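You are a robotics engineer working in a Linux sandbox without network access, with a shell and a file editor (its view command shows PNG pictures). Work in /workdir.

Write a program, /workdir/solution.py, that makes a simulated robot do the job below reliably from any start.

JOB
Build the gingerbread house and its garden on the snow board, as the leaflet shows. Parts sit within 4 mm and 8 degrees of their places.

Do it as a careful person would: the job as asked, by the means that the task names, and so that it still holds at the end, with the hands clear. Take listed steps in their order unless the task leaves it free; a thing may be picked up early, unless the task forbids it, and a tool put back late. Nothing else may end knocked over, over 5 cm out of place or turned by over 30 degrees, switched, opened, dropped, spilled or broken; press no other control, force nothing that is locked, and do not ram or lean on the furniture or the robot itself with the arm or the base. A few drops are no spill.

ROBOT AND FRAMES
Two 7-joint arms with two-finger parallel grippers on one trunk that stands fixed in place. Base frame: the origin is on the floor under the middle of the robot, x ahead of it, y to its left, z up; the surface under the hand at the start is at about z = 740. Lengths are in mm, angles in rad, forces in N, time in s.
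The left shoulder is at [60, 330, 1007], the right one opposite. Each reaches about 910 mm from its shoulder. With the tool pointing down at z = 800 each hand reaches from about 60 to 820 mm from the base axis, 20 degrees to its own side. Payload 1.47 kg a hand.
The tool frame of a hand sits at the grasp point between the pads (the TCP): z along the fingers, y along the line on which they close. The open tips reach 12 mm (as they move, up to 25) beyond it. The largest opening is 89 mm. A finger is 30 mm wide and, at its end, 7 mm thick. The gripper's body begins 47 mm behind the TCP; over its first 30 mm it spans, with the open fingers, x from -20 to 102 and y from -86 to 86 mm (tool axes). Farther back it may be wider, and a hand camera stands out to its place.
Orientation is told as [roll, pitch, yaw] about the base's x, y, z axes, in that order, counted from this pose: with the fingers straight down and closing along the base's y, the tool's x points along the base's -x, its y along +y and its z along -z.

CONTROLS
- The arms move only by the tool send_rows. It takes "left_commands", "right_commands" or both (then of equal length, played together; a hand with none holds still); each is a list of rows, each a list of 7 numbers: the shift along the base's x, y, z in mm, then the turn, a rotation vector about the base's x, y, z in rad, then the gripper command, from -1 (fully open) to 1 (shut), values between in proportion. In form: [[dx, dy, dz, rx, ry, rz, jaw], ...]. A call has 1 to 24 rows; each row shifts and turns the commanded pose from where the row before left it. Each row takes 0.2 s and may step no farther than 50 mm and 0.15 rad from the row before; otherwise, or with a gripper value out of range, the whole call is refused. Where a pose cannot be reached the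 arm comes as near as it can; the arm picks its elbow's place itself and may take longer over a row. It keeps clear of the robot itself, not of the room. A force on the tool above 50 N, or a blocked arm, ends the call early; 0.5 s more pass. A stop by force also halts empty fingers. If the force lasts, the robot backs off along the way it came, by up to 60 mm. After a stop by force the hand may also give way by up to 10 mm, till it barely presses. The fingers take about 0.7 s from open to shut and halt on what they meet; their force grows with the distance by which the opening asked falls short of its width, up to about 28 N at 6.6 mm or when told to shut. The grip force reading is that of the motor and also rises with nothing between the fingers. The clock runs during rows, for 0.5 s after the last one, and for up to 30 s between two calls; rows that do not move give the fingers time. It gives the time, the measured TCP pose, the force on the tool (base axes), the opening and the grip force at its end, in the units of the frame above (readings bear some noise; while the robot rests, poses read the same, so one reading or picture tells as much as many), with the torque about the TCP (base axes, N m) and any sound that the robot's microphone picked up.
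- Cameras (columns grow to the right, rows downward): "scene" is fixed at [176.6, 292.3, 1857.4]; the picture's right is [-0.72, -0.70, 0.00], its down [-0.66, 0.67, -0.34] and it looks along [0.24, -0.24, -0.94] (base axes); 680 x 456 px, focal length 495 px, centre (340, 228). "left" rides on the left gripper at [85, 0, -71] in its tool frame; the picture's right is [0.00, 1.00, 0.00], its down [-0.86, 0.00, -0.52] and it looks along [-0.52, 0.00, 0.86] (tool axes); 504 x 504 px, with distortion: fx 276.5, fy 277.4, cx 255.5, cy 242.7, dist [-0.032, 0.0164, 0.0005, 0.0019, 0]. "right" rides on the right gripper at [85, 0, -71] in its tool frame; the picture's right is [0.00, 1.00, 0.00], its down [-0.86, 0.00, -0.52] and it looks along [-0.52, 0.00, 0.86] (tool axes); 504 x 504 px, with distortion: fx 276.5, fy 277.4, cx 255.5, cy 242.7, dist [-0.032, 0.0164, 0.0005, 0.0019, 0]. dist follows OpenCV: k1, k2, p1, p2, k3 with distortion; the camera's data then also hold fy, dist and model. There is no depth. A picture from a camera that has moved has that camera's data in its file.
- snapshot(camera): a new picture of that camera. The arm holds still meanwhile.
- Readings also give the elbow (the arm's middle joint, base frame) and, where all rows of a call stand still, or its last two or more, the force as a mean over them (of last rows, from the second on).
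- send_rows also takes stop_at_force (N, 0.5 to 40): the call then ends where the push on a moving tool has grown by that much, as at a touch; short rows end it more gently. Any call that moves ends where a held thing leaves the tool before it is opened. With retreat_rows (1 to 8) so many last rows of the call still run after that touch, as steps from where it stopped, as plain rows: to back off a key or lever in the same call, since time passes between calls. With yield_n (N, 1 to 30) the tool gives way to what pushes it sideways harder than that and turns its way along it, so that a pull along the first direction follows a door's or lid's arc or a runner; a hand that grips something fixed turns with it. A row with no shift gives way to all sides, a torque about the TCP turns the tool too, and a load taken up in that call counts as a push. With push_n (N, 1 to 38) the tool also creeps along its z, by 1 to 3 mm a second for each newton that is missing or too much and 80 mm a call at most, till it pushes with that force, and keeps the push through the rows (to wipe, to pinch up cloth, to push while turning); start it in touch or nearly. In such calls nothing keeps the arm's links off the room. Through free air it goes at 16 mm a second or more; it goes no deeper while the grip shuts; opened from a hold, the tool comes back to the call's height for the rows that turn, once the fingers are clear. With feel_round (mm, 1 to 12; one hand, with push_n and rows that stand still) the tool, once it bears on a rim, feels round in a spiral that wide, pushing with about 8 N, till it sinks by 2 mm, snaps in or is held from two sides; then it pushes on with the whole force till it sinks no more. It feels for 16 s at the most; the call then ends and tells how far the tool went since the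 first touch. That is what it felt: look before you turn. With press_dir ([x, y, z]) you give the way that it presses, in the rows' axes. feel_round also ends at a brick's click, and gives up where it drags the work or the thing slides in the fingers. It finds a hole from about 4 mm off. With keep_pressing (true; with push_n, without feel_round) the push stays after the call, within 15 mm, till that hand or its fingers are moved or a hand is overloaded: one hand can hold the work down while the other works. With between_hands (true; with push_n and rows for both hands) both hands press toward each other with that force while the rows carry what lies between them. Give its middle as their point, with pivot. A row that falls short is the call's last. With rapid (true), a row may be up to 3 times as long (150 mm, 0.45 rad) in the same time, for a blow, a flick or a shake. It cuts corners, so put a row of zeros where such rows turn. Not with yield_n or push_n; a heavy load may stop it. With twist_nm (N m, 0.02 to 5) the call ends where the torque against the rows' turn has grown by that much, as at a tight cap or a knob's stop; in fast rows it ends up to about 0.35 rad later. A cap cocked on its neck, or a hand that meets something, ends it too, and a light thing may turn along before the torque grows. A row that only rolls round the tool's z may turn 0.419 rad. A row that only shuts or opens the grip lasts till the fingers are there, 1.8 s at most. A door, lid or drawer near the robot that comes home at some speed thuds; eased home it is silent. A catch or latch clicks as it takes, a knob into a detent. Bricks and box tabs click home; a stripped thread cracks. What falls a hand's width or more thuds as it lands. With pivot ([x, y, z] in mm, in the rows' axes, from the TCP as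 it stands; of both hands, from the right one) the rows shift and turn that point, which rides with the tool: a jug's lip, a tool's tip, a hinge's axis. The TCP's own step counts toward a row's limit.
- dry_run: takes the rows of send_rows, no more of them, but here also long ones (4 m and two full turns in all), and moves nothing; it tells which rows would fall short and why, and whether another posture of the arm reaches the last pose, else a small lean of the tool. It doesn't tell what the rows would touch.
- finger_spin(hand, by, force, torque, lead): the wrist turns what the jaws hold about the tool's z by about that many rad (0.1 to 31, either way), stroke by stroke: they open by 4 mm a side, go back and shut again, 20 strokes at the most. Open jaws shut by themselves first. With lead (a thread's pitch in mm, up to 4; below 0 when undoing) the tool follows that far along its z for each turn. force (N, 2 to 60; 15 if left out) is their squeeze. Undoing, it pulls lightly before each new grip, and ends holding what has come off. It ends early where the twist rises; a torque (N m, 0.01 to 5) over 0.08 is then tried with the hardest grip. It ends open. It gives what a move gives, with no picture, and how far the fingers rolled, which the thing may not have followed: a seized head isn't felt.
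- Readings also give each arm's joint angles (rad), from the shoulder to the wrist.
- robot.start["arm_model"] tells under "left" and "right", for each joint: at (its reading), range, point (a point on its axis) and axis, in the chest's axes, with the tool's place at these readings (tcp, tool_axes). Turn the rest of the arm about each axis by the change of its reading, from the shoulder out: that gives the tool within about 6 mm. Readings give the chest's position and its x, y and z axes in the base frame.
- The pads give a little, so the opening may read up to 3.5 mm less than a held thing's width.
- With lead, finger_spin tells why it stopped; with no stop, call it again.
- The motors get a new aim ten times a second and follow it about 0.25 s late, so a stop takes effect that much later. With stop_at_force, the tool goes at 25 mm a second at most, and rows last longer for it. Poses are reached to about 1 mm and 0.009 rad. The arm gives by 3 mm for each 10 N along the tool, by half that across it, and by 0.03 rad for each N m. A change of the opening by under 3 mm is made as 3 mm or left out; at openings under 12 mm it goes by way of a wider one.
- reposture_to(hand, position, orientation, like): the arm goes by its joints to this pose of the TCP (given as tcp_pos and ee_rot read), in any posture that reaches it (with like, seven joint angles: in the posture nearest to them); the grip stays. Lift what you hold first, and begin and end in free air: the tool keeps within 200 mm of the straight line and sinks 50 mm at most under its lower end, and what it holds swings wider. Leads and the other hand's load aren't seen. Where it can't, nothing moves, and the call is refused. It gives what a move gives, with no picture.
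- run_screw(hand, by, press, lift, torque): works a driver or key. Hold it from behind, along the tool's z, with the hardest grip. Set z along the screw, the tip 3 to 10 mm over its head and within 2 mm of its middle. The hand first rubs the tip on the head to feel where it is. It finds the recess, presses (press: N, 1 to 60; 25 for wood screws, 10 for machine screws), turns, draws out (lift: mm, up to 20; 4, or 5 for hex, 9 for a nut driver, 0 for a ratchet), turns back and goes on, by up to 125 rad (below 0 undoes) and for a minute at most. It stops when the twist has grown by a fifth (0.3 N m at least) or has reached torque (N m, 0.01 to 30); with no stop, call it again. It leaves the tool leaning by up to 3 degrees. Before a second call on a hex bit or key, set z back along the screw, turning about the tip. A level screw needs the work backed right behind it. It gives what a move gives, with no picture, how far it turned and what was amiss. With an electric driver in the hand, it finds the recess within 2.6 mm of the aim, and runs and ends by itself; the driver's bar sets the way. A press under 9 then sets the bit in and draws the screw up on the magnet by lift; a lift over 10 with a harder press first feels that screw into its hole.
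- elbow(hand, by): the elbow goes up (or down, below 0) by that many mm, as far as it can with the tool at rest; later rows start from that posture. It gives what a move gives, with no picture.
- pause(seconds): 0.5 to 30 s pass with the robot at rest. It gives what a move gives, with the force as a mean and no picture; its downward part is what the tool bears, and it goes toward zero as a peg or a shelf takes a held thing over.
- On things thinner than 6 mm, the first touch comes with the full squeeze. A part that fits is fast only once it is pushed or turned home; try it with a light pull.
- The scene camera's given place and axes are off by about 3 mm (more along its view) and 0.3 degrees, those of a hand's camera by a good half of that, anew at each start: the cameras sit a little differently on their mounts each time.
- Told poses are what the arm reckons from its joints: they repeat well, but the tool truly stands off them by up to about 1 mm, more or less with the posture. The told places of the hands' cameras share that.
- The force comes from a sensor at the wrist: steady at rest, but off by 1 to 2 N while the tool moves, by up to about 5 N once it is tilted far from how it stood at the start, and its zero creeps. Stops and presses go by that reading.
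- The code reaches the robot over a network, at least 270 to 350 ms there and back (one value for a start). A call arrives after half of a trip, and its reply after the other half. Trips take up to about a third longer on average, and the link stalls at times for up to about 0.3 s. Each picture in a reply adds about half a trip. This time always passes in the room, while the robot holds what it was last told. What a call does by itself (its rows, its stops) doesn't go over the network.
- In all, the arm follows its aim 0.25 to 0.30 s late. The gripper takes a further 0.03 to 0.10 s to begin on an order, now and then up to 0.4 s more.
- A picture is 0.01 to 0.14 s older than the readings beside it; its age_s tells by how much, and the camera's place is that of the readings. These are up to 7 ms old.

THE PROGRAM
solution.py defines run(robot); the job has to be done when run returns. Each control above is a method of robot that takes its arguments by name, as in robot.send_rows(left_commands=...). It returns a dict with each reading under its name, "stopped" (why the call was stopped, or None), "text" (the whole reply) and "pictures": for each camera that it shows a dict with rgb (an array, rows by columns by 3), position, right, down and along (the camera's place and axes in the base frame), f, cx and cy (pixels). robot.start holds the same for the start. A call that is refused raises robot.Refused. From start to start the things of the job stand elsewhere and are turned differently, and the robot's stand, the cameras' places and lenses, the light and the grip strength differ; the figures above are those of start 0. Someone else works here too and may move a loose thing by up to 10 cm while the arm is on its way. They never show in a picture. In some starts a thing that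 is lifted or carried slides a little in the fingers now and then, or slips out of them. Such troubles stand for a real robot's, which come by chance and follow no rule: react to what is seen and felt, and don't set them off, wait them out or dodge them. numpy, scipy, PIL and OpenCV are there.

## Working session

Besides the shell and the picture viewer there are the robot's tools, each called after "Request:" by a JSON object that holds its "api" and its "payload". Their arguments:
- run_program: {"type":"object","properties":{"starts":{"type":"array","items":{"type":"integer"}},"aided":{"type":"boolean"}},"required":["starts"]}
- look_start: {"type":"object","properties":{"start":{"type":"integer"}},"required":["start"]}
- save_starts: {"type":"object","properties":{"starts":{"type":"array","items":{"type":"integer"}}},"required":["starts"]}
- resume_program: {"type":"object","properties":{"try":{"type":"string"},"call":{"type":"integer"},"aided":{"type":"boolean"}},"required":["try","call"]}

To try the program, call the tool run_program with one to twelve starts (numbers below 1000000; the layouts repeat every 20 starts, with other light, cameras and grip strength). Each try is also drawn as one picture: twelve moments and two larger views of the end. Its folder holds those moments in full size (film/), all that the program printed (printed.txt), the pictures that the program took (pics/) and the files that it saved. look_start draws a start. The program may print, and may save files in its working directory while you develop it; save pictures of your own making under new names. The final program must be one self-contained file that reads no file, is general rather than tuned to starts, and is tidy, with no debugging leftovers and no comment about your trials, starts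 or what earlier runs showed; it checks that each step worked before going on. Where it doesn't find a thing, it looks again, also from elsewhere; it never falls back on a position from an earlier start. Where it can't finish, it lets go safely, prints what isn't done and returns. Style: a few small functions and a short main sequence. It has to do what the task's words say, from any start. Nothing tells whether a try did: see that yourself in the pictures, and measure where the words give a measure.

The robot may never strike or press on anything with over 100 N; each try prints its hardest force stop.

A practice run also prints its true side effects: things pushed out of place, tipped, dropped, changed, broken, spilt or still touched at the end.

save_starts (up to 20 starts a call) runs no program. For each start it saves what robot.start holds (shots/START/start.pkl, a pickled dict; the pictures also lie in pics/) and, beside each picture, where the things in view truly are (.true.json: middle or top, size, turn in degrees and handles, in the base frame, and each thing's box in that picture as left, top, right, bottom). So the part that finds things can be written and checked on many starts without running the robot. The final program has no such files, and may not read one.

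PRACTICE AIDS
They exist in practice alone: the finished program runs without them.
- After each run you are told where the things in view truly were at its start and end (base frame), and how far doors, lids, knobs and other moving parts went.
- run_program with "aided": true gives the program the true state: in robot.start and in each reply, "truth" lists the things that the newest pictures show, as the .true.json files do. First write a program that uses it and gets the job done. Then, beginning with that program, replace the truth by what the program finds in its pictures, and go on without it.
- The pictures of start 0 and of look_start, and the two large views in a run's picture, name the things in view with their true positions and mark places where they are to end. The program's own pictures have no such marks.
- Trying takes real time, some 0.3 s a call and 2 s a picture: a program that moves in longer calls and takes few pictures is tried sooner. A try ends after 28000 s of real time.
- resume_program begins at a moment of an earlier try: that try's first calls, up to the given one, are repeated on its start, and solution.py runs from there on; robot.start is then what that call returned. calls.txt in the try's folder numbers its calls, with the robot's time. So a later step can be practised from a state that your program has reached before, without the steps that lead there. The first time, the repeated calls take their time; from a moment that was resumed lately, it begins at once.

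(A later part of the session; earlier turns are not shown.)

```bash
cd /workdir && cat src/e_job.py | head -420
```

```text
# ---------------------------------------------------------------- finding things

ALIKE = [{"ginger", "chocolate"}, {"wood", "baked", "yellow"}, {"white", "snow", "striped"}, {"green"},
         {"red", "pink", "rosy", "striped"}, {"printed", "ginger"}, {"printed", "wood", "baked"}]
HOVER = 70


class Scene:
    """Where the things are, as far as the pictures have shown."""

    def __init__(self):
        self.board = Thing("snow board", [BOARD, BOARD_SIDES], at(z=BOARD_Z))
        racks = [Thing("wall rack", [WALL_RACK], at(z=RACK_Z)), Thing("garden rack", [GARDEN_RACK], at(z=RACK_Z))]
        self.leaflet = Thing("leaflet", [LEAFLET], at(z=TABLE_Z), printed=DRAWINGS,
                             blue=[(x, -12, 0) for x in range(-220, 221, 10)])
        self.parts = parts_in_order(*racks)
        self.bases = [self.board, *racks]
        self.things = [*self.bases, self.leaflet, *self.parts]

    def known(self, but=None):
        return [t for t in self.things if t is not but and (t.base if isinstance(t.base, Thing) else t).found]

    def group(self, thing):
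        """A thing, and if it is a rack, what stands in it."""
        return [thing, *(p for p in self.parts if p.base is thing is not self.board)]

    def outlines(self, view, thing):
        """A thing's outlines, without what the hand and other parts hide or may be taken for."""
        def in_front(other):
            rays = carry(other.pose, other.solids[0].inside) - view.pose[:3, 3]
            lengths, ray = np.linalg.norm(rays, axis=1), thing.middle - view.pose[:3, 3]
            return lengths[np.argmax(rays @ ray / lengths)] < np.linalg.norm(ray)

        parts = [t for t in self.known(but=thing) if isinstance(t, Part) and (
            not isinstance(thing, Part) or in_front(t) or t.solids[0].colour == thing.solids[0].colour)]
        hidden = view.hidden_by([view.hand, *((s, t.pose) for t in parts for s in t.solids)])
        floor = BOARD_Z + 1 if isinstance(thing, Part) and thing.base else 0.0
        return [outline(view, solid, thing.pose, hidden, floor) for solid in thing.solids]

    def trial(self, views, thing, pose, slack, rounds=1):
        """Fits a thing near a pose; gives the share of its outline that shows, and the better pose."""
        before, held = thing.local, isinstance(thing.base, Arm)
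        for _ in range(rounds):
            thing.put(pose, thing.base)
            frame = thing.base.pose @ at(z=15) if held else level(pose, pose[2, 3])
            outlines = [o for view in views for t in self.group(thing) for o in self.outlines(view, t)]
            motion, share = fit(outlines, frame, slack, squash=0.03 * held)
            pose = motion @ pose
        thing.local = before
        return share, pose

    def confirm(self, view, thing, slack, least=0.45, variants=(at(),)):
        """Measures a thing near where it should be, or near variants of that; tells whether the picture shows it."""
        share, pose = best(self.trial([view], thing, thing.pose @ variant, slack) for variant in variants)
        log(f"   fit {thing.name} d {vec(inv(thing.pose) @ pose)} share {share:.2f} n {fit.total}", error(thing, pose) if isinstance(thing, Part) else "")  # DEV
        record(view, thing, pose)  # DEV
        if share > least:
            thing.put(pose, thing.base)
        return share > least

    def check_hold(self, view, part):
        """Measures how a roof panel hangs in the hand; the other parts are guided by touch."""
        if part.solids[0] is ROOF:
            for drops in ((0, 5, 10), (0,)):
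                self.confirm(view, part, IN_HAND, variants=[at(z=-drop) for drop in drops])

    def check_foot(self, view, part, seat):
        """Measures where the foot of a part that can swing in the fingers stands; gives how far it was off."""
        rim, foot = seat.world(seat.rim), part.pose @ seat.tip
        reach = 12 if seat.misses else 3
        shifts = np.mgrid[0:1, -reach:reach:0.2, 0:1] if seat.side else np.mgrid[-20:20:0.2, -5:5:0.2, 0:1]
        shifts, hidden = shifts.reshape(3, -1).T @ rim[:3, :3].T, view.hidden_by([(OPENINGS, self.board.pose)])
        shift, clarity = foot_shift(view, part.solids[-1], part.pose, foot, shifts, hidden)
        log(f"   foot {(rim[:3, :3].T @ shift).round(1)} {clarity:.2f}")  # DEV
        uv = foot_shift.uv  # DEV
        if not seat.side:
            shift = shift - foot_shift(view, HOLE, rim, rim, shifts[np.linalg.norm(shifts, axis=1) < 5], 0 * hidden)[0]
            log(f"   less hole {(rim[:3, :3].T @ shift).round(1)}")  # DEV
            uv = np.r_[uv, foot_shift.uv]  # DEV
        record(view, part, part.pose, uv)  # DEV
        if clarity < 0.2:
            return 0.0 if seat.side else np.inf
        lever = (part.pose @ part.grip.tool @ at(z=fingertip(part.grip.width)))[2, 3] - foot[2, 3] + 18
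        turn = from_vector(np.r_[foot[:3, 3] + shift, np.cross(shift, [0, 0, 1 / lever])])
        part.put(turn @ at(*-foot[:3, 3]) @ part.pose, part.base)
        return np.linalg.norm(shift)

    def marks(self, thing, plan):
        """Points of a thing and of what stands on it by colour, and points of the table around it."""
        marks = {}
        for t in self.group(thing):
            for colour, points in [(t.solids[0].colour, t.solids[0].inside), *t.signs.items()]:
                marks.setdefault(colour, []).extend(carry(t.pose, points))
        margin = carry(thing.pose, thing.points)[:, None, :2] + circle(8 if any(thing.sway) else 14, sides=8)
        ring = cv2.convexHull(np.float32(margin.reshape(-1, 2)))[:, 0]
        marks.setdefault("blue", Solid("blue", slab([ring], TABLE_Z + 6, TABLE_Z + 6), spacing=1).points)
        return {colour: carry(inv(plan), np.random.default_rng(0).permutation(points)[:70]) for colour, points in marks.items()}

    def chances(self, view, thing, colours):
        """Where a view shows these colours, other than on known things; those may stand in for the blue table."""
        def cover(things):
            return view.hidden_by([(s, t.pose) for t in things for s in t.solids])

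        known, maps = self.known(but=thing), {}
        for colour in colours:
            alike = [t for t in known if t is self.leaflet or any({colour, s.colour} <= kind for kind in ALIKE for s in t.solids)]
            maps[colour] = view.maps[colour] * (1 - 0.75 * cover(alike))
        maps["blue"] = np.maximum(view.maps["blue"], cover(known) * (0.9 - maps[thing.solids[0].colour]))
        return {colour: np.where(view.hidden_by([view.hand]) > 0, np.float32(0.1), m) for colour, m in maps.items()}

    def find(self, views, thing, near, radius, seats=()):
        """Searches pictures for a thing that is loose or in one of the seats; tells whether it was found.

        Board and racks are rather shifted than turned.
        """
        steady, before, thing.found = thing.found and not isinstance(thing, Part), thing.local, False
        dump_find(self, views, thing, near, radius)  # DEV
        start = thing.local = thing.lying if any(thing.sway) else before
        plan = at(*carry(start, thing.points).mean(0))
        body, marks = carry(inv(plan) @ start, thing.points), self.marks(thing, plan)
        search = Search(views, [self.chances(view, thing, marks) for view in views], marks, plan[2, 3],
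                        body[::1 + len(body) // 150], relief(self.known(but=thing)), thing.sway)

        def judge(local, doubt, base=None):
            thing.base, thing.local = base, local
            slack = IN_SLOT if base else thing.slack
            pose = self.trial(views, thing, thing.pose, slack, rounds=2)[1]
            shares = np.array([self.trial([view], thing, pose, np.minimum(slack, ROUGH))[:1] for view in views])
            place = place_of(pose @ inv(start) @ plan)[None]
            doubt *= (1.15 if slack is TUMBLED else 1) * (2 if steady and apart(before, pose)[1] > 45 else 1)
            log(f"   find {thing.name} {base and base.name} {vec(pose)} like {search.likeness(place)[:, 0].round(2)} shares {shares[:, 0].round(2)} -> {search.pooled(place, search.likeness(place) ** 2 * shares)[0] / doubt:.2f}", error(thing, pose) if isinstance(thing, Part) else "", level=2)  # DEV
            return search.pooled(place, search.likeness(place) ** 2 * shares)[0] / doubt, pose, base

        thing.found = True
        results = [judge(at(*place) @ inv(plan) @ start, doubt) for place, doubt in search.run(near, radius)]
        thing.local = best(results)[1]
        turns = [at(*thing.middle) @ at(yaw=yaw) @ at(*-thing.middle) @ thing.pose for yaw in (90, 180, 270)]
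        results += [judge(turn, 1.0) for turn in (turns if thing.slack is LOOSE else turns[1:2])]
        results += [judge(local, 0.7, base) for base, local in seats if base]
        score, pose, base = best(results)
        thing.found = score > 0.16
        thing.put(*((pose, base) if thing.found else (before, None)))
        log(f"   found {thing.name} {base and base.name} {vec(pose)} {score:.2f}", error(thing, pose) if isinstance(thing, Part) else "")  # DEV
        return thing.found

    def is_built(self, part):
        gaps = [(np.linalg.norm(carry(goal, part.solids[0].middle) - carry(part.local, part.solids[0].middle)),
                 apart(goal, part.local)[1]) for goal in part.goals]
        return part.base is self.board and any(gap < 5.5 and angle < 8 for gap, angle in gaps)

    def free_spots(self, part):
        """A few places on the table, near to a part, with room to lay it down."""
        room = 2 * cv2.distanceTransform(np.uint8(relief(self.known(but=part)) < 1), cv2.DIST_L2, 5)
        spots, chosen = np.mgrid[300:641:20, -440:441:20].reshape(2, -1).T, []
        merit = np.minimum(sample(room, cells(spots)), np.ptp(part.points, axis=0).max() / 2 + 60)
        merit -= np.hypot(*(spots - part.middle[:2]).T) / 30
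        for _ in range(3):
            chosen.append(spots[merit.argmax()])
            merit[np.hypot(*(spots - chosen[-1]).T) < 110] = -np.inf
        return chosen

    def clearance(self, tool, width, way, but):
        """The least gap between a hand and the things around it, at a pose and on its way up from there."""
        boxes = hand_boxes(width)
        corners = carry(tool, boxes[:, CORNERS])
        heights = (corners[..., 2] - TABLE_Z - sample(relief(self.bases), cells(corners))).min(1)
        if heights.min() < -1:
            return 0.0
        points = np.vstack([carry(t.pose, np.r_[s.points[::2], s.inside[::2]]) for t in self.known(but) for s in t.solids])
        points = points[(np.linalg.norm(points - tool[:3, 3], axis=1) < 330) & (points[:, 2] > corners[..., 2].min() + 1.2)]
        points = np.vstack([carry(inv(way(tool, height)), points) for height in (0, 25, 50)])
        outside = np.maximum(boxes[:, None, :3] - points, points - boxes[:, None, 3:])
        return np.linalg.norm(outside.clip(0), axis=2).min(initial=heights[4:].min() - 10)


def best(results):
    return max(results, key=lambda result: result[0])


# ---------------------------------------------------------------- building

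class Builder:
    """Carries the parts to the board."""

    def __init__(self, robot):
        self.arms, self.scene = [Arm(robot, "left"), Arm(robot, "right")], Scene()

    def use(self, arm):
        for other in self.arms:
            if other is not arm:
                other.park()

    def overview(self, arm, pose):
        self.use(arm)
        if all(part.base is not arm for part in self.scene.parts):
            arm.set_width(89)
        arm.travel(pose @ DOWN)
        return arm.look()

    def survey(self):
        """Finds what is missing on the table, from further places if need be."""
        for x, y in ((375, 170), (500, 330), (300, 100)):
            views = [self.overview(arm, at(x, y * arm.sign, 1180, yaw=12 * arm.sign)) for arm in self.arms[::-1]]
            for thing in self.scene.things:
                if not thing.found:
                    self.scene.find(views, thing, (520, 0), 650)
            if all(thing.found for thing in self.scene.things):
                break

    def look_around(self, part):
        """Searches for a part from three sides of where it was last; tells whether it was found."""
        spot, scene = part.middle[:2], self.scene
        arm = self.arms[int(spot[1] < 0)]
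        views = [self.overview(arm, arm.viewpoint(spot, turn)) for turn in (30, 150, 270)]
        part.lose()
        for base in scene.bases:
            if np.hypot(*(base.middle[:2] - spot)) < 200:
                scene.confirm(views[0], base, LOOSE)
        return scene.find(views, part, spot, 250, [(scene.board, part.goals[0]), part.home])

    def recover(self, part):
        """Finds a part that is not where it should be."""
        if not self.look_around(part):
            self.survey()
            if not (part.found and self.look_around(part)):
                raise Failure("it is not to be seen")

    def cost(self, arm, part, grip, *poses, opening=8, way=lifted):
        """How awkward it is to have a part in this grip at these poses, to open further there, and to come from above."""
        tools = [pose @ grip.tool for pose in poses]
        if tools[0][2, 2] > -0.45:
            return np.inf
        strain = arm.posture(tools[0])[1] + arm.posture(lifted(tools[-1], HOVER))[1]
        gap = min(self.scene.clearance(tool, grip.width + opening, way, part) for tool in tools) if strain < np.inf else 0
        return strain + np.exp(-gap / 3) if gap > 1 else np.inf

    def plan(self, part, source, grips, seats):
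        """The cost, arm, grip and seat that suit both ends of a part's way best."""
        options = [(np.inf, None, None, None)]
        for arm in self.arms:
            for grip in grips:
                taking = self.cost(arm, part, grip, source, opening=14, way=withdrawn) + grip.drawback
                if taking < min(option[0] for option in options):
                    options += [(taking + self.cost(arm, part, grip, *seat.poses()), arm, grip, seat) for seat in seats]
        return min(options, key=lambda option: option[0])

    def locate(self, arm, thing):
        """Measures a loose thing from where the hand is, searching for it if need be; gives the view if it stayed."""
        expected, view, scene = thing.pose, arm.look(), self.scene
        if isinstance(thing, Part):
            seen = scene.confirm(view, thing, thing.slack, 0.45 if any(thing.sway) else 0.65)
        else:
            seen = scene.confirm(view, thing, CLOSE, 0.7) or scene.confirm(view, thing, LOOSE)
        if seen or scene.find([view], thing, thing.middle[:2], 130):
            return view if max(apart(expected, thing.pose)) < 15 else None
        self.survey()
        if not thing.found:
            raise Failure(f"the {thing.name} is not to be seen")

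    def approach(self, part, grips, seats):
        """Brings a hand over a part, till the part is seen where the hand expects it."""
        for _ in range(4):
            cost, arm, grip, seat = self.plan(part, part.pose, grips, seats)
            if arm is None:
                part.lose()
                raise Failure("no grip reaches both its place and its goal")
            log(f"  plan {part.name}: {arm.side} cost {cost:.2f} grip {grips.index(grip)} goal {vec(seat.goal)}")  # DEV
            self.use(arm)
            arm.set_width(grip.opening)
            arm.travel(lifted(part.pose @ grip.tool, HOVER))
            view = self.locate(arm, part.base or part)
            if view:
                if part.base and not self.scene.confirm(view, part, IN_SLOT, 0.35, [at(roll=lean) for lean in (0, -6, 6)]):
                    part.lose()
                    raise Failure("it is not in its place")
                return arm, grip, seat
        raise Failure("it does not stay in place")

    def pick(self, arm, part, grip):
        tool = part.pose @ grip.tool
        arm.feel(withdrawn(tool, 45), step=10, force=5)
        if arm.feel(withdrawn(tool, 3), force=3):
            raise Failure("the fingers met something on the way down")
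        arm.move(tool)
        if not arm.grip(grip.width, grip.force):
            raise Failure("the fingers missed it")
        if part.solids[0] is CANE:
            self.scene.things.append(Thing("candy stick's rest", [CANE], part.pose))
            self.scene.things[-1].found = True
        part.base, part.local, part.grip = arm, inv(grip.tool), grip
        arm.move(lifted(arm.pose, 16), step=4)
        arm_drop(part)  # DEV

    def press(self, arm, part, pose, **options):
        """Moves a held part toward a pose, till it bears with a force that its grip can take."""
        options = {"step": part.grip.force / 9, "force": 1 + part.grip.force / 4.5} | options
        arm.feel(pose @ inv(part.local), **options)
        if not arm.holds:
            raise Failure("it slipped out of the fingers")

    def touch(self, arm, part, seat, aim, depth):
        """Lowers a part gently till it stands, and gives its offset.  A stop above the rim is tried again."""
        for _ in range(3):
            before = seat.offset(part.pose)[2]
            self.press(arm, part, seat.pose(*aim, -depth), step=0.45, force=1.5, yield_n=1.2)
            offset = seat.offset(part.pose)
            log(f"   touch {aim} at {offset.round(1)} F {arm.force()}")  # DEV
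            if offset[2] < 1 or before - offset[2] < 0.7:
                break
        return offset

    def back_off(self, arm, part, seat, height):
        arm.move(seat.shifted(arm.pose, 0, 0, height - seat.offset(part.pose)[2]), step=5)

    def hover(self, arm, part, seat):
        """Carries a part over its seat; tells whether the seat's base is seen there."""
        arm.travel(lifted(seat.pose() @ inv(part.local), HOVER))
        view = self.locate(arm, seat.base)
        log(f"   hand {part.name} pinch {arm.pinch} width {arm.width}", error(part))  # DEV
        if view:
            self.scene.check_hold(view, part)
            arm.move(lifted(seat.pose() @ inv(part.local), 35))
        return bool(view)

    def gauge(self, arm, part, seat):
        """Sets a part down beside its hole, to learn where its foot is; tells whether the base has stayed."""
        self.press(arm, part, seat.pose(*seat.beside, 12), step=4, force=2)
        height, view = self.touch(arm, part, seat, seat.beside, 8)[2], arm.look()
        stayed = self.scene.confirm(view, seat.base, CLOSE)
        log(f"   gauge {seat.offset(part.pose).round(1)}", error(part))  # DEV
        part.put(lifted(part.pose, -seat.offset(part.pose)[2]), arm)
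        swing = self.scene.check_foot(view, part, seat) if part.grip.width > 10 and seat.base is self.scene.board else 0
        if stayed and (height < -6 or swing > 10):
            raise Failure("it hangs askew in the fingers")
        return stayed

    def find_hole(self, arm, part, seat):
        """Dips a part's tip where the hole is likeliest, till it sinks in."""
        for _ in range(8):
            aim = seat.next_aim()
            arm.move(lifted(arm.pose, 3.5), seat.pose(*aim, 2.5) @ inv(part.local), step=4)
            x, y, z = self.touch(arm, part, seat, aim, 5)
            if z < -2.5:
                return True
            part.put(lifted(part.pose, -np.clip(z, -0.4, 0.4)), arm)
            seat.misses.append((x, y, 0.85))
        return False

    def right_up(self, arm, part, seat):
        """Slides a plate's corner to the end of the slot, and turns the plate upright about it."""
        self.press(arm, part, seat.shifted(part.pose, 7.5 * seat.side, 0, 0.4), step=0.6, force=2.5)
        log(f"   slide {seat.offset(part.pose).round(1)} F {arm.force()}")  # DEV
        edge = at(*carry(part.pose @ seat.tip, [0, 0, 4]), yaw=heading(seat.base.pose))
        self.press(arm, part, edge @ at(z=-4) @ inv(seat.tip), step=1.2, yield_n=1.2)
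        log(f"   upright {vec(inv(seat.world(seat.goal)) @ part.pose)} F {arm.force()}")  # DEV

    def push_home(self, arm, part, seat):
        """Pushes a part down, giving way to what guides it; tells whether it came to its goal."""
        short = seat.offset(part.pose)[2] + seat.depth
        for _ in range(3):
            self.press(arm, part, seat.shifted(part.pose, 0, 0, -short - 5), yield_n=1.2)
            before, short = short, seat.offset(part.pose)[2] + seat.depth
            log(f"   push {vec(inv(seat.world(seat.goal)) @ part.pose)} F {arm.force()}")  # DEV
            if short < 1.5 or before - short < 1:
                break
        return short < max(4, 0.3 * seat.depth)

    def slot_in(self, arm, part, seat):
        if not (self.gauge(arm, part, seat) and self.find_hole(arm, part, seat)):
            return False
        if seat.side:
            self.right_up(arm, part, seat)
        return self.push_home(arm, part, seat)

    def lower_in(self, arm, part, seat):
        """Lowers a part onto those that guide it, and tries beside that where it stands on a rim."""
        self.press(arm, part, seat.pose(0, 0, 12), step=3, force=2)
        view = arm.look()
        if not self.scene.confirm(view, seat.base, CLOSE):
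            return False
        self.scene.check_hold(view, part)
        for _ in range(8):
            aim, height = seat.next_aim(), seat.offset(part.pose)[2]
            self.press(arm, part, seat.pose(*aim, height), step=0.6, force=2)
            if height > 0:
                self.touch(arm, part, seat, aim, 1)
            log(f"   aim {aim} at {seat.offset(part.pose).round(1)}", error(part))  # DEV
            if self.push_home(arm, part, seat):
                return True
            seat.misses.append((*aim, 0.85))
            self.back_off(arm, part, seat, seat.offset(part.pose)[2] + 3)
        return False

    def release(self, arm, part, base):
        part.put(part.pose, base)
        arm.set_width(arm.width + 9)
        arm.move(arm.pose @ at(z=-30) if part.solids[0] is ROOF else lifted(arm.pose, 30), step=10)
        arm.move(lifted(arm.pose, 40))

    def set_down(self, arm, part, seat):
        """Lays a held part on the table, or fits it into its seat."""
        if seat.base is None:
            arm.travel(lifted(seat.goal @ inv(part.local), 40))
            self.press(arm, part, lifted(seat.goal, 12), step=4, force=2)
            self.press(arm, part, lifted(seat.goal, -3), step=0.8, force=2)
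            return self.release(arm, part, None)
        for _ in range(4):
            if self.hover(arm, part, seat):
                if (self.slot_in if seat.in_hole else self.lower_in)(arm, part, seat):
                    return self.release(arm, part, seat.base)
                self.back_off(arm, part, seat, 14)
                seat.misses = [(x, y, 0.7 * certainty) for x, y, certainty in seat.misses]
        raise Failure("it does not go in")

    def table_seats(self, part, stance):
        stance = at(*-carry(stance, part.solids[0].middle)[:2]) @ stance
        return [Seat(part, None, at(*spot, yaw=yaw) @ stance)
                for spot in self.scene.free_spots(part) for yaw in range(0, 360, 45)]
```

```bash
cd /workdir && sed -n 420,530p src/e_job.py; cat src/f_dev.py; cat sm.sh lg.sh; cat t22.py
```

```text
                for spot in self.scene.free_spots(part) for yaw in range(0, 360, 45)]

    def put_back(self, arm, part, source):
        """Frees the hand of a part: into the slot that it came from, or else onto a free place of the table."""
        seats = [source] if source.base else self.table_seats(part, part.lying)
        cost, seat = min(((self.cost(arm, part, part.grip, *seat.poses()), seat) for seat in seats), key=lambda o: o[0])
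        if cost < np.inf:
            self.set_down(arm, part, seat)

    def transfer(self, part, grips, seats):
        """Takes a part to one of the seats."""
        arm, grip, seat = self.approach(part, grips, seats)
        source = Seat(part, part.base, part.local)
        try:
            self.pick(arm, part, grip)
            self.set_down(arm, part, seat)
        except Failure as trouble:
            log("   FAIL transfer", trouble, arm.pinch, arm.width)  # DEV
            grip.drawback += 0.5
            if part.base is arm and arm.holds:
                arm.move(lifted(arm.pose, 15), step=5)
                self.put_back(arm, part, source)
            raise
        return arm, seat

    def check(self, arm, part, seat):
        """Looks whether a part has stayed where it was put."""
        part.local = seat.goal
        if seat.base:
            view = arm.look()
            self.scene.confirm(view, seat.base, CLOSE)
            if not self.scene.confirm(view, part, ON_BOARD, 0.3):
                part.lose()

    def stages(self, part):
        """Grips and seats for a part: first its goal, then places that are ever further from that."""
        grips, board = part.grips + part.turning_grips, self.scene.board
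        yield part.grips, [Seat(part, board, goal) for goal in part.goals]
        if part.solids[0] in SPANS:
            steady = [grip for grip in grips if grip.width < 10 or part.solids[0] is not GABLE]
            yield steady, self.table_seats(part, at(z=TABLE_Z))
            yield part.grips, [Seat(part, board, stand) for stand in part.stands]
        yield grips, self.table_seats(part, part.lying)

    def next_stage(self, part):
        """The best stage that a part can be brought to, with those of its seats from which it goes on well."""
        later = []
        for grips, seats in self.stages(part):
            if later:
                costs = [min(self.plan(part, seat.world(seat.goal), *stage)[0] for stage in later) for seat in seats]
                seats = [seat for seat, cost in zip(seats, costs) if cost < min(costs) + 1]
            if self.plan(part, part.pose, grips, seats)[0] < (np.inf if part.base else 5.5):
                break
            later.append((grips, seats[::1 + len(seats) // 12]))
        return grips, seats

    def advance(self, part):
        """Takes the next step toward having a part at its goal."""
        if not (part.base or part).found:
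            return self.survey() if part.base else self.recover(part)
        arm, seat = self.transfer(part, *self.next_stage(part))
        self.check(arm, part, seat)

    def build(self, part):
        """Builds a part in, beginning anew after a mishap; tells whether it is at its goal."""
        for _ in range(12):
            log(f"== {part.name}")  # DEV
            try:
                self.advance(part)
            except Failure as trouble:
                print(f"Trouble with the {part.name}: {trouble}")
                log("   FAIL", trouble, error(part))  # DEV
                self.let_go()
            if self.scene.is_built(part):
                return True
        return False

    def let_go(self):
        """Sets down what a hand still holds, right where it is, and takes the hands up."""
        for arm in self.arms:
            with suppress(Failure):
                for part in self.scene.parts:
                    if part.base is arm:
                        part.lose()
                        if arm.holds:
                            arm.feel(lifted(arm.pose, TABLE_Z - arm.pose[2, 3]), step=3)
            with suppress(Failure):
                if arm.pose[2, 3] < 1000:
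                    arm.set_width(arm.width + 9)
                    arm.feel(lifted(arm.pose, 70), force=10)


def run(robot):
    robot = Logged(robot)  # DEV
    builder = Builder(robot)
    builder.survey()
    roofs = [p for p in builder.scene.parts if p.solids[0] is ROOF]
    if (roofs[0].middle[1] > roofs[1].middle[1]) != (builder.scene.board.pose[1, 0] < 0):
        roofs[0].goals, roofs[1].goals = roofs[1].goals, roofs[0].goals
    for index, part in enumerate(builder.scene.parts):
        if not wanted(builder, index): continue  # DEV
        if not builder.build(part):
            print("Not built in:", ", ".join(p.name for p in builder.scene.parts[index:]))
            if give_up(builder, part): continue  # DEV
            break
    for arm in builder.arms:
        with suppress(Failure):
            arm.park()
    finish(robot, builder)  # DEV


# DEV-BEGIN
import os, pickle, warnings
warnings.simplefilter("ignore")
np.set_printoptions(precision=2, suppress=True, linewidth=200)
STATE = {"t": 0.0, "pic": 0, "calls": 0, "truth": {}, "records": []}
LOG = open("log.txt", "w") if os.environ.get("NOLOG") is None else None
LOG2 = open("log2.txt", "w") if LOG else None
def log(*a, level=1):
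    if LOG or os.environ.get("NOLOG") != "0": print(f"[{STATE['t']:6.1f} c{STATE['calls']} p{STATE['pic']}]", *a, file=LOG if level == 1 else LOG2, flush=True)
def vec(p):
    return np.r_[p[:3, 3], Rotation.from_matrix(p[:3, :3]).as_euler("xyz", degrees=True)].round(1)
class Logged:
    def __init__(s, robot): s.robot, s.start, s.Refused = robot, robot.start, robot.Refused
    def __getattr__(s, name):
        def call(**kw):
            STATE["calls"] += 1
            if name == "send_rows" and STATE.get("drop") is not None:
                key = [k for k in kw if k.endswith("commands")][0]; rows = kw[key]; n = min(STATE["drop"], len(rows) - 1); STATE["drop"] = None
                wide = float(np.interp(STATE["dropw"] + 12, JAW_WIDTHS, JAW_COMMANDS))
                getattr(s.robot, name)(**{key: rows[:n - 1] + [[*r[:6], wide] for r in rows[n - 1:n + 2]]})
                r = s.robot.send_rows(**{key: [[0, 0, 0, 0, 0, 0, rows[0][6]]] * 3}); r["stopped"] = f"test drop in row {n} of {len(rows)}"
            else: r = getattr(s.robot, name)(**kw)
            STATE["t"] = r.get("t", STATE["t"])
            if name == "snapshot":
                STATE["pic"] += 1
                if r.get("truth"): STATE["truth"] = r["truth"]
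            if r["stopped"] and "as much as was asked" not in r["stopped"]: log("   STOP", name, r["stopped"])
            extra = [l for l in r["text"].split("\n") if l and not l.startswith(("t:", "left_", "right_", "chest", "stopped", "every row", "left joints allow", "right joints allow"))]
            if extra and name not in ("snapshot", "dry_run"): log("   TEXT", [e[:200] for e in extra])
            return r
        return call
def truth(robot): return [(t["name"], t["centre"], t["yaw"], t["tilt"]) for t in STATE["truth"]]
def dots(view):
    out = [np.zeros((0, 3), np.float32)]
    for colour, uv, n in fit.outlines:
        o, c = edge_offsets(view, colour, uv, n, 2)
        out.append(np.c_[uv, c & (np.abs(o) < 1)].astype(np.float32))
    return np.vstack(out)
BOARDS = {0: (415.0, 99.0), 1: (426.0, -66.0), 2: (407.0, 52.0), 3: (506.0, -10.0), 4: (467.0, 92.0), 5: (483.0, 38.0), 6: (510.0, -63.0), 7: (431.0, 6.0), 8: (449.0, 100.0), 9: (525.0, -2.0), 10: (453.0, 2.0), 11: (377.0, 68.0), 12: (424.0, 61.0), 13: (471.0, 8.0), 14: (516.0, 88.0), 15: (479.0, 57.0), 16: (385.0, 15.0), 17: (464.0, 63.0), 18: (555.0, 96.0), 19: (396.0, 40.0)}
GARDEN=[4,8,9,10,11,12,13]
CONFIG = {0: dict(only=[0,1,2,3,14,15], drop=[0,2,14]), 1: dict(only=[0,1,2,3,14,15], drop=[1,3,15]), 2: dict(only=[0,1,2,3,14], drop=[0,3,14]), 3: dict(only=[0,1,2,3,15], drop=[1,2,15]),
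  4: dict(only=[0,1,2,3], drop=[0,1,2]), 5: dict(only=[0,1,5,6,7], drop=[0,6,7]), 6: dict(only=[4,8,9,10,14,15], drop=[4,8]), 7: dict(only=GARDEN, drop=[4,9,11,13]),
  8: dict(only=GARDEN, drop=[4,8,10,12]), 9: dict(only=GARDEN, drop=[9,11,12]), 10: dict(only=GARDEN, drop=[8,10,13]), 11: dict(only=GARDEN, drop=[4,10,12,13])}
def config(builder):
    if "cfg" not in STATE:
        b = builder.scene.board.pose[:2, 3]; key = min(BOARDS, key=lambda k: np.hypot(*(b - BOARDS[k])))
        STATE["cfg"], STATE["parts"] = CONFIG.get(key, {}), builder.scene.parts; STATE["rng"] = np.random.default_rng(int(b[0] * 1000)); log("layout", key, STATE["cfg"])
    return STATE["cfg"]
def wanted(builder, index): return index in config(builder).get("only", range(16))
def give_up(builder, part):
    log("GIVE UP", part.name)
    if not part.found: builder.scene.things.remove(part)
    return bool(config(builder))
def arm_drop(part):
    index = STATE["parts"].index(part)
    if index in STATE["cfg"].get("drop", []):
        STATE["cfg"]["drop"].remove(index); STATE["drop"] = int(STATE["rng"].choice([3, 4, 4, 5, 5, 6, 7])); STATE["dropw"] = part.grip.width
def dump_find(scene, views, thing, near, radius):
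    if not LOG: return
    STATE.setdefault("finds", []).append(dict(index=scene.things.index(thing), near=near, radius=radius, truth=STATE["truth"],
        things=[(t.name, t.pose, scene.things.index(t.base) if isinstance(t.base, Thing) else None, t.found, t.sway) for t in scene.things],
        views=[(v.pic, v.gains, v.pose, v.width, v.hand[1]) for v in views]))
    pickle.dump(STATE["finds"], open("finds.pkl", "wb"))
def record(view, thing, pose, uv=None):
    STATE["records"].append(dict(pic=STATE["pic"], name=thing.name, prior=thing.pose, pose=pose, view=view.pose, tool=view.hand[1], dots=dots(view) if uv is None else np.c_[uv, np.ones(len(uv))], foot=uv is not None))
    if LOG: pickle.dump(STATE["records"], open("records.pkl", "wb"))
TRUE_NAME = {"gable": "gable wall", "door": "chocolate door panel", "fence": "biscuit fence", "lower tree": "lower tree piece", "upper tree": "upper tree piece"}
def error(part, pose=None):
    pose = part.pose if pose is None else pose
    name = TRUE_NAME.get(part.name, TRUE_NAME.get(part.name.split()[-1], part.name))
    pts = np.vstack([s.points for s in part.solids]); mid = carry(pose, (pts.min(0) + pts.max(0)) / 2)
    ts = [t for t in STATE["truth"] if t["name"] == name]
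    if not ts: return "true: -"
    t = min(ts, key=lambda t: np.linalg.norm(t["centre"] - mid))
    return f"true: {(pose[:3, :3].T @ (t['centre'] - mid)).round(1)} yaw {(t['yaw'] - heading(pose) + 90) % 180 - 90:.0f} tilt {t['tilt']}/{np.degrees(np.arccos(pose[2, 2])):.0f}"
def finish(robot, builder):
    robot.snapshot(camera="scene")
    log("END", truth(robot))
    pickle.dump(STATE["truth"], open("end.pkl", "wb"))
    print(" \n" * 1200)
# DEV-END
# short story of a run: sm.sh runs/X [width] [lines]
./lg.sh $1 ${2:-150} | grep -E "STOP|found|FAIL|plan|GIVE|TEXT|dry" | grep -v "FAIL transfer" | sed -n '10,$p' | awk '{k=$0; sub(/^\[[^]]*\] /,"",k); if(k!=p) print; p=k}' | sed 's/ goal \[/ →[/; s/send_rows //' | head -${3:-30}
#!/bin/bash
sed 's/  */ /g; s/\[ /[/g; s/ \]/]/g; s/-0\. /0 /g; s/ 0\. / 0 /g' $1/log.txt | cut -c1-${2:-170}
# replay finds of lost parts: python3 t22.py [v] run:index ... | run
from dev import *
import dev
verbose='v' in sys.argv; ims=[]
def lg(*a,level=1):
    if level==1 or verbose: print(*a)
dev.log=lg
def scene_of(d,f):
    sc=Scene()
    while len(sc.things)<len(f['things']): sc.things.append(Thing("candy stick's rest",[CANE],at()))
    byname={}
    for t in sc.things: byname.setdefault(t.name,[]).append(t)
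    order=[byname[n].pop(0) for n,*_ in f['things']]; sc.things=order
    for t,(n,pose,base,found,sway) in zip(order,f['things']):
        t.base=None; t.local=pose; t.found,t.sway=found,sway
    for t,(n,pose,base,found,sway) in zip(order,f['things']):
        if base is not None: t.put(pose,order[base])
    vs=[]
    for k,g,pose,w,tool in f['views']:
        v=View(load(pics(d)[k-1]),g,pose); v.hand=hand_solid(w),tool; v.pic,v.gains,v.width=k,g,w; vs.append(v)
    STATE['truth']=f['truth']
    return sc,order[f['index']],vs
def draw(v,th,colour=(0,255,255),im=None,half=90):
    im=cv2.resize(v.rgb.astype(np.uint8),None,fx=2,fy=2,interpolation=cv2.INTER_CUBIC)
    for s in th.solids:
        for u in v.project(carry(th.pose,s.points)): cv2.circle(im,(int(u[0]*2+.5),int(u[1]*2+.5)),0,colour,-1)
    c=np.clip(v.project(th.middle),half,503-half).astype(int)*2
    return up(im[c[1]-2*half:c[1]+2*half,c[0]-2*half:c[0]+2*half])
if __name__=='__main__':
  for a in sys.argv[1:]:
    if a=='v': continue
    d,*ks=a.split(':'); d=glob.glob(f'runs/{d}*')[0]; F=pickle.load(open(d+'/finds.pkl','rb'))
    for k in map(int,ks) if ks else range(len(F)):
        f=F[k]
        if not ks and not (f['things'][f['index']][4][0]): continue
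        sc,th,vs=scene_of(d,f); t=time.process_time(); print(d[5:],k,[v.pic for v in vs],end='')
        sc.find(vs,th,f['near'],f['radius'])
        if verbose: print(f'{time.process_time()-t:.0f}s')
        for v in vs:
            ims.append(draw(v,th)); cv2.putText(ims[-1],f'{d[-3:]}:{k}',(5,20),0,.6,(255,0,0),2)
  tile(ims,5 if len(ims)>8 else 4)
```

```bash
cd /workdir && ./sm.sh runs/022_start126 170 70; cat dev.py
```

```text
[32.9 c16 p2] plan door: right cost 0.79 grip 0 →[0. -35. -12. 0 0. 180.]
[90.8 c34 p3] STOP test drop in row 5 of 17
[90.8 c34 p3] FAIL test drop in row 5 of 17 true: [35.7 -1.1 -248.1] yaw 3 tilt 0/2
[120.2 c51 p6] found door None [571.6 -364.2 771.2 -153.5 86.2 -52.9] 0.31 true: [-2.5 0.3 -1.4] yaw -27 tilt 67/93
[120.2 c51 p6] plan door: right cost 1.02 grip 59 →[300. -440. 740. 0 0. 180.]
[170.1 c68 p7] TEXT ['heard: thud']
[173.5 c70 p7] plan door: right cost 0.98 grip 0 →[0. -35. -12. 0 0. 180.]
[184.2 c76 p8] found door None [400. -488.5 764.4 85.5 -20.1 -145.3] 0.08 true: [-650.1 -550.5 -334.4] yaw 56 tilt 90/86
[211.5 c89 p10] found door None [288.3 -496.9 743. 90. 0.1 0.4] 0.13 true: [600.8 -739.4 -55.4] yaw -89 tilt 90/90
[235.4 c103 p12] found door None [302.5 -606.9 755.7 -79.2 -89.6 -11.] 0.10 true: [-748.9 589.9 111.8] yaw -78 tilt 90/90
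[260.1 c117 p14] found door None [628.7 -25.3 774.7 110.1 72.8 60.9] 0.15 true: [660.2 -296.1 548.] yaw 30 tilt 90/96
[260.1 c117 p14] FAIL the door is not to be seen true: [-588. 27. -767.] yaw -89 tilt 90/0
[291.3 c135 p17] found door None [288.2 -594.4 742.8 90. 0.1 0.7] 0.10 true: [602.5 -738.8 -150.2] yaw -90 tilt 90/90
[322.2 c149 p19] found door None [286.9 -523.6 743. 90. 0 176.8] 0.14 true: [-596.9 -740.1 60.5] yaw -86 tilt 90/90
[346.7 c163 p21] found door None [302.3 -580.5 755.6 -108.4 -89.7 18.] 0.11 true: [-750. 588.1 88.4] yaw 73 tilt 90/90
[371.5 c177 p23] found door None [288.8 -515.9 743. 90. 0 -6.3] 0.09 true: [590.4 -739.8 -144.6] yaw -83 tilt 90/90
[371.5 c177 p23] FAIL it is not to be seen true: [588. -740. -3.] yaw -89 tilt 90/90
[403.0 c195 p26] found door None [350.4 -753.7 754.7 -165.6 88.1 -166.8] 0.10 true: [731.6 303.8 525.7] yaw 78 tilt 90/92
[433.8 c209 p28] found door None [288.2 -469. 743. 90. -0.1 0.] 0.13 true: [598.6 -741. -31.6] yaw -89 tilt 90/90
[459.2 c223 p30] found door None [289.1 -650.4 743.1 90. 0 179.7] 0.13 true: [-597.9 -740. 157.1] yaw -89 tilt 90/90
[485.1 c237 p32] found door None [281.3 -519. 743. 89.9 0 5.8] 0.07 true: [608.7 -740.1 -21.6] yaw 85 tilt 90/90
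[485.1 c237 p32] FAIL it is not to be seen true: [588. -740. -33.] yaw -89 tilt 90/90
[516.5 c255 p35] found door None [432.3 -755. 753.1 -63. -89. 61.9] 0.09 true: [-741.4 309.1 -486.1] yaw 29 tilt 90/90
[547.5 c269 p37] found door None [286.9 -482.4 743. 90. 0 177.5] 0.13 true: [-599.6 -740.2 11.4] yaw -87 tilt 90/90
[572.3 c283 p39] found door None [289.2 -643.5 743.8 89.3 -4.7 178.] 0.11 true: [-651.3 -691.9 158.7] yaw -87 tilt 90/89
[597.6 c297 p41] found door None [661.2 -80.6 765.5 63.5 -42.2 -134.3] 0.15 true: [-424.6 -383.7 -704.3] yaw 45 tilt 90/71
[597.6 c297 p41] FAIL it is not to be seen true: [588. -740. -63.] yaw -89 tilt 90/90
[627.2 c314 p44] found door None [427.3 -754.2 753.5 -107. -89. 106.2] 0.10 true: [-747.7 306.3 -482.9] yaw -15 tilt 90/90
[658.3 c328 p46] found door None [286.9 -494.1 743.1 90. 0 177.2] 0.13 true: [-599.4 -739.8 26.6] yaw -86 tilt 90/90
[683.2 c342 p48] found door None [289. -567.8 743.1 90.1 0.1 0.2] 0.17 true: [600.3 -739.5 -127.5] yaw -89 tilt 90/90
[712.5 c359 p51] found door None [357.3 -766.4 741.8 90.1 0.1 90.4] 0.12 true: [296.9 -737.6 503.8] yaw 1 tilt 90/90
[712.5 c359 p51] FAIL it is not to be seen true: [598.9 -740. -160.8] yaw -89 tilt 90/90
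[744.9 c375 p54] found door None [415. -767.2 742.7 90. 0 -92.1] 0.12 true: [-317. -740.3 -491.] yaw 3 tilt 90/90
[777.8 c389 p56] found door None [288.6 -423.1 743. 90. -0.1 0.2] 0.13 true: [598.6 -740.6 16.] yaw -89 tilt 90/90
[803.2 c403 p58] found door None [289. -580.5 743.1 90. 0 0.7] 0.14 true: [600.1 -740.3 -135.9] yaw -90 tilt 90/90
[829.5 c417 p60] found door None [504.8 183.6 794.5 135. -38.6 126.3] 0.15 true: [-1080.8 -160.1 21.8] yaw -35 tilt 90/124
[829.5 c417 p60] FAIL it is not to be seen true: [598.9 -740. -190.8] yaw -89 tilt 90/90
[859.8 c434 p63] found door None [380.6 -766.3 742.6 90. 0.1 91.5] 0.11 true: [287.3 -738.7 485.7] yaw -1 tilt 90/90
[891.7 c448 p65] found door None [287.2 -523.3 743. 90. 0 0.2] 0.15 true: [601. -740. -84.4] yaw -89 tilt 90/90
[918.3 c462 p67] found door None [288.9 -658.4 743. 90. 0 179.4] 0.11 true: [-597.5 -739.9 166.9] yaw -88 tilt 90/90
[945.3 c476 p69] found door None [279.9 -514.4 743. 90. -0.1 7.8] 0.16 true: [607.7 -741. 5.3] yaw 83 tilt 90/90
[945.3 c476 p69] FAIL it is not to be seen true: [598.9 -740. -220.8] yaw -89 tilt 90/90
[976.0 c493 p72] found door None [401.4 -767.5 743. 89.9 0 -91.] 0.10 true: [-308.3 -739.4 -512.6] yaw 2 tilt 90/90
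[1010.2 c508 p74] found door None [286.4 -480.5 743. 89.9 0 177.2] 0.13 true: [-600.1 -740.2 12.1] yaw -86 tilt 90/90
[1037.5 c522 p76] found door None [289.4 -647.1 743. 90. 0 179.7] 0.13 true: [-597.9 -739.8 153.4] yaw -89 tilt 90/90
[1065.6 c537 p78] found door None [662. -85.9 756.7 43.4 87.9 143.6] 0.14 true: [737.9 -173.9 -465.5] yaw -53 tilt 90/88
[1065.6 c537 p78] FAIL it is not to be seen true: [598.9 -740. -250.8] yaw -89 tilt 90/90
[1097.8 c555 p81] found door None [453. -762.4 749. 92.7 48.3 92.5] 0.07 true: [740.9 -268.1 430.7] yaw -1 tilt 90/92
[1132.4 c570 p83] found door None [288.1 -494.2 743.1 90. 0.1 0.5] 0.13 true: [601.1 -739.2 -51.9] yaw -89 tilt 90/90
[1161.3 c585 p85] found door None [301.4 -651.9 755.9 -102.8 -89.7 13.] 0.11 true: [-749.7 591.2 153.] yaw 78 tilt 90/90
[1188.9 c600 p87] found door None [647.4 -86.1 779.2 109.4 -36.5 163.4] 0.23 true: [-734.3 -496.8 -169.8] yaw -72 tilt 90/105
[1224.8 c619 p90] found door None [613.2 192.6 771.2 13.5 66.1 -67.8] 0.14 true: [991.6 85.5 301.8] yaw -21 tilt 90/67
[1224.8 c619 p90] FAIL it is not to be seen true: [238.2 -740. 379.7] yaw -89 tilt 90/90
[1224.8 c619 p90] GIVE UP door
[1224.8 c619 p90] plan lower tree: right cost 0.11 grip 9 →[-113. -22. -12. 0 0. 0.]
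[1253.0 c632 p91] STOP test drop in row 6 of 24
[1253.0 c632 p91] FAIL test drop in row 6 of 24 true: [11.5 -31.7 -241.3] yaw -10 tilt 0/6
[1285.2 c649 p94] found lower tree garden rack [543.7 -438.6 747. -1. -0.1 -80.1] 0.97 true: [-1.5 0.1 0.5] yaw 0 tilt 0/1
[1285.2 c649 p94] plan lower tree: right cost 0.12 grip 0 →[-113. -22. -12. 0 0. 180.]
[1355.9 c681 p98] plan lower tree: right cost 0.35 grip 9 →[113. -22. -12. 0 0. 0.]
[1389.9 c696 p99] TEXT ['right hand out of reach, approached as far as the arm can: row 9 (row 9: joint 1 at its end (1 is at the shoulder); short by 15.0 mm and 0.087 ra
[1391.8 c697 p99] FAIL the right arm fell short by 6 mm and 1 degrees true: [-152.6 28.2 -269.5] yaw 14 tilt 0/14
[1448.6 c721 p102] found lower tree None [555.6 -3.7 761.5 90.1 0 -110.8] 0.70 true: [0.4 1.5 0.8] yaw -0 tilt 90/90
[1448.6 c721 p102] plan lower tree: right cost 3.54 grip 18 →[113. -22. -12. 0 0. 0.]
[1476.1 c735 p103] FAIL the fingers missed it true: [0.8 1.4 0.7] yaw -0 tilt 90/90
[1481.1 c737 p103] plan lower tree: right cost 4.04 grip 18 →[113. -22. -12. 0 0. 0.]
[1485.8 c741 p104] found lower tree None [639.9 54.1 759.5 100.2 21.7 30.] 0.67 true: [0.2 -2.2 -0.2] yaw -0 tilt 100/99
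[1485.8 c741 p104] FAIL no grip reaches both its place and its goal true: [-0.8 10. -27.7] yaw 30 tilt 100/90
[1525.9 c761 p107] found lower tree None [638.8 55.2 758.6 100.6 21.7 30.2] 0.58 true: [0.1 -0.7 1.] yaw -0 tilt 100/100
[1525.9 c761 p107] plan lower tree: left cost 2.77 grip 28 →[460. 367.5 743. 90. 0 0.]
import glob,json,os,pickle,sys,time
os.environ['NOLOG']='1'
import numpy as np, cv2
exec(compile(''.join(open(f).read() for f in sorted(glob.glob('/workdir/src/*.py'))),'/workdir/solution.py','exec'))
from geo import load,save
def tile(ims,cols,out='/workdir/tmp/a.png'):
    ims=list(ims)
    while len(ims)%cols: ims.append(ims[0]*0)
    save(out,np.vstack([np.hstack(ims[i:i+cols]) for i in range(0,len(ims),cols)]))
class Fake:
    def __init__(s,n): s.start=pickle.load(open(f'/workdir/shots/{n%20}/start.pkl','rb'))
def layout(n):
    th={}
    for c in ['scene','left','right']:
        for t in json.load(open(f'/workdir/shots/{n%20}/pics/000_{c}.true.json'))['things']: th[(t['name'],tuple(t['centre']))]=t
    by={}
    for (k,c),t in sorted(th.items()): by.setdefault(k,[]).append(t)
    return by
def true_scene(n,scene):
    L=layout(n); b=L['snow board'][0]; scene.board.local=at(*b['centre'][:2],760,yaw=b['yaw'])
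    def rack(name,names,local):
        ts=[t for k in names for t in L.get(k,[])]
        t=ts[0]; c=np.mean([t['centre'] for t in ts],0); return at(*c[:2],758,yaw=t['yaw'])@at(*(-np.array(local)))
    scene.things[1].local=rack('w',['gable wall'],(0,38)); scene.things[2].local=rack('g',['chocolate door panel'],(-55,-20))
    for p,t in zip([p for p in scene.parts if p.name=='roof panel'],L['roof panel']): p.local=at(*t['centre'][:2],740,yaw=t['yaw'])
    for p in scene.parts:
        if 'lolli' in p.name:
            t=L[p.name][0]; p.local=at(*t['centre'][:2],751,yaw=t['yaw']-90)@at(x=16,pitch=78)
        if p.name=='candy stick': p.local=at(b['centre'][0]+175,b['centre'][1]+70,758,yaw=71+n*40)
    scene.things[3].local=at(b['centre'][0]+290,b['centre'][1]-200,740,yaw=-90)
    K=json.load(open('/workdir/known.json')).get(str(n%20))
    if K: scene.things[3].local=at(*K['leaflet']); scene.parts[7].local=at(*K['candy stick'])
    for t in scene.things: t.found=True
PAL=dict(blue=(60,110,220),white=(255,255,255),ginger=(150,70,10),wood=(230,180,100),green=(0,190,0),red=(255,0,0),yellow=(255,255,0),pink=(255,120,220))
def classes(v):
    im=sum(v.maps[k][...,None]*np.array(c) for k,c in PAL.items())+(v.maps['neutral']-v.maps['white'])[...,None]*90
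    return im.clip(0,255).astype(np.uint8)[::-1,::-1]
def pics(d): return sorted((f for f in glob.glob(d+'/pics/*.png') if not f.split('/')[-1].startswith('000')),key=lambda f:int(f.split('/')[-1].split('_')[0]))
MOUNT=at(85,0,-71,-31.15,0,90)
def survey_views(d):
    out=[]
    for s in pickle.load(open(d+'/survey.pkl','rb')):
        p=load(pics(d)[s['pic']-1]); g=white_balance(p['rgb']); m,sh=camera_mount(View(p,g,s['tool']@MOUNT),s['tool']); v=View(p,g,s['tool']@m); v.hand=hand_solid(89),s['tool']; v.share=sh; v.pic=p; out.append(v)
    return out
def up(im): return np.ascontiguousarray(im.astype(np.uint8)[::-1,::-1])
```

```bash
cd /workdir && ./sm.sh runs/022_start126 200 400 | sed -n '71,140p'; ./lg.sh runs/022_start126 200 | head -22
```

```text
[1604.1 c785 p108] plan lower tree: right cost 4.45 grip 18 →[113. -22. -12. 0 0. 0.]
[1702.2 c832 p112] plan upper tree: right cost 0.07 grip 9 →[-113. -22. 1. 0 0. -90.]
[1764.3 c861 p116] plan red lollipop: right cost 2.61 grip 0 →[-27. -80. 32. 0 0. 45.]
[1837.1 c896 p120] plan yellow lollipop: right cost 2.17 grip 0 →[27. -80. 32. 0 0. 15.]
[1850.9 c902 p121] found yellow lollipop None [646.1 -508.1 768.3 0 51.7 -101.1] 0.74 true: [-0.3 -0.4 -5.3] yaw -84 tilt 103/52
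[1850.9 c902 p121] plan yellow lollipop: right cost 1.73 grip 0 →[27. -80. 32. 0 0. 15.]
[1875.8 c916 p122] FAIL the fingers missed it true: [2.3 -0.1 -1.9] yaw -88 tilt 103/52
[1880.8 c918 p122] plan yellow lollipop: right cost 1.96 grip 1 →[27. -80. 32. 0 0. 0.]
[1901.2 c931 p123] FAIL the fingers missed it true: [3.4 -0.1 -0.5] yaw -87 tilt 103/52
[1906.2 c933 p123] plan yellow lollipop: right cost 2.23 grip 0 →[27. -80. 32. 0 0. 15.]
[1925.7 c946 p124] FAIL the fingers missed it true: [2.7 -0.2 -1.3] yaw -87 tilt 103/52
[1930.7 c948 p124] plan yellow lollipop: right cost 2.46 grip 1 →[27. -80. 32. 0 0. 0.]
[1951.4 c961 p125] FAIL the fingers missed it true: [3.6 0.1 -0.1] yaw -87 tilt 103/52
[1956.4 c963 p125] plan yellow lollipop: right cost 2.73 grip 0 →[27. -80. 32. 0 0. 15.]
[1976.0 c976 p126] FAIL the fingers missed it true: [2.6 0 -1.3] yaw -87 tilt 103/52
[1981.0 c978 p126] plan yellow lollipop: right cost 2.96 grip 1 →[27. -80. 32. 0 0. 0.]
[2001.5 c991 p127] FAIL the fingers missed it true: [3.5 -0.1 -0.1] yaw -88 tilt 103/52
[2006.5 c993 p127] plan yellow lollipop: right cost 3.23 grip 0 →[27. -80. 32. 0 0. 15.]
[2026.1 c1006 p128] FAIL the fingers missed it true: [2.4 -0.1 -1.5] yaw -87 tilt 103/52
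[2031.1 c1008 p128] plan yellow lollipop: right cost 3.46 grip 1 →[27. -80. 32. 0 0. 0.]
[2051.3 c1021 p129] FAIL the fingers missed it true: [3.5 0 -0.] yaw -87 tilt 103/52
[2056.4 c1023 p129] plan yellow lollipop: right cost 3.73 grip 0 →[27. -80. 32. 0 0. 15.]
[2076.0 c1036 p130] FAIL the fingers missed it true: [2.4 -0.2 -1.4] yaw -88 tilt 103/52
[2081.0 c1038 p130] plan yellow lollipop: right cost 3.96 grip 1 →[27. -80. 32. 0 0. 0.]
[2101.7 c1051 p131] FAIL the fingers missed it true: [3.2 -0.1 -0.3] yaw -87 tilt 103/52
[2106.7 c1053 p131] plan yellow lollipop: right cost 4.23 grip 0 →[27. -80. 32. 0 0. 15.]
[2126.2 c1066 p132] FAIL the fingers missed it true: [2.3 -0.2 -1.4] yaw -87 tilt 103/52
[2131.1 c1068 p132] plan yellow lollipop: right cost 4.46 grip 1 →[27. -80. 32. 0 0. 0.]
[2151.2 c1081 p133] FAIL the fingers missed it true: [3.2 -0.4 -0.1] yaw -87 tilt 103/52
[2156.2 c1083 p133] GIVE UP yellow lollipop
[32.9 c16 p2] found snow board None [507.3 -63.3 760. -0.1 -0.1 82.5] 0.77 
[32.9 c16 p2] found wall rack None [608.9 211.9 758.6 0.1 -0.1 -85.5] 0.47 
[32.9 c16 p2] found garden rack None [594.7 -377.8 757.7 0 0 -80.] 0.31 
[32.9 c16 p2] found leaflet None [728.8 -206.1 739.9 -0.1 -0.1 -90.1] 0.47 
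[32.9 c16 p2] found roof panel None [406. -315.4 739.9 0.1 0 -89.5] 0.67 true: [-0.4 0 0.1] yaw 1 tilt 0/0
[32.9 c16 p2] found roof panel None [430.2 186.7 740.1 0 -0.1 -165.5] 0.60 true: [0.2 -0.4 -0.1] yaw -0 tilt 0/0
[32.9 c16 p2] found candy stick None [675.4 -58.8 758.2 0 0 99.7] 0.42 true: -
[32.9 c16 p2] found red lollipop None [410.8 -466.3 750.5 0 78.2 -43.6] 0.76 true: [-0.9 0 0.] yaw 88 tilt 78/78
[32.9 c16 p2] found yellow lollipop None [642.6 -505.1 750.6 0 78.2 -129.1] 0.25 true: [-7. -6.2 4.6] yaw -56 tilt 103/78
[32.9 c16 p2] layout 6 {'only': [4, 8, 9, 10, 14, 15], 'drop': [4, 8]}
[32.9 c16 p2] == door
[32.9 c16 p2] plan door: right cost 0.79 grip 0 goal [0. -35. -12. 0 0. 180.]
[71.9 c24 p3] fit garden rack d [-0.1 -0.1 0.2 0.1 0 0.2] share 0.81 n 408 
[71.9 c24 p3] fit door d [0.1 0 -0.2 -0.2 0 -0.] share 1.00 n 76 true: [-1.3 0 0.4] yaw -0 tilt 0/0
[81.3 c29 p3] grip 0.8 width 31.7 force 13.1
[84.1 c31 p3] grip 1.5 width 31.7 force 16.0
[90.8 c34 p3] STOP send_rows test drop in row 5 of 17
[90.8 c34 p3] FAIL transfer test drop in row 5 of 17 0.1 25.9
[90.8 c34 p3] FAIL test drop in row 5 of 17 true: [35.7 -1.1 -248.1] yaw 3 tilt 0/2
[90.8 c34 p3] == door
[120.2 c51 p6] fit garden rack d [1.2 0.6 0.1 0 0. 0.5] share 0.74 n 497 
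[120.2 c51 p6] found door None [571.6 -364.2 771.2 -153.5 86.2 -52.9] 0.31 true: [-2.5 0.3 -1.4] yaw -27 tilt 67/93
```

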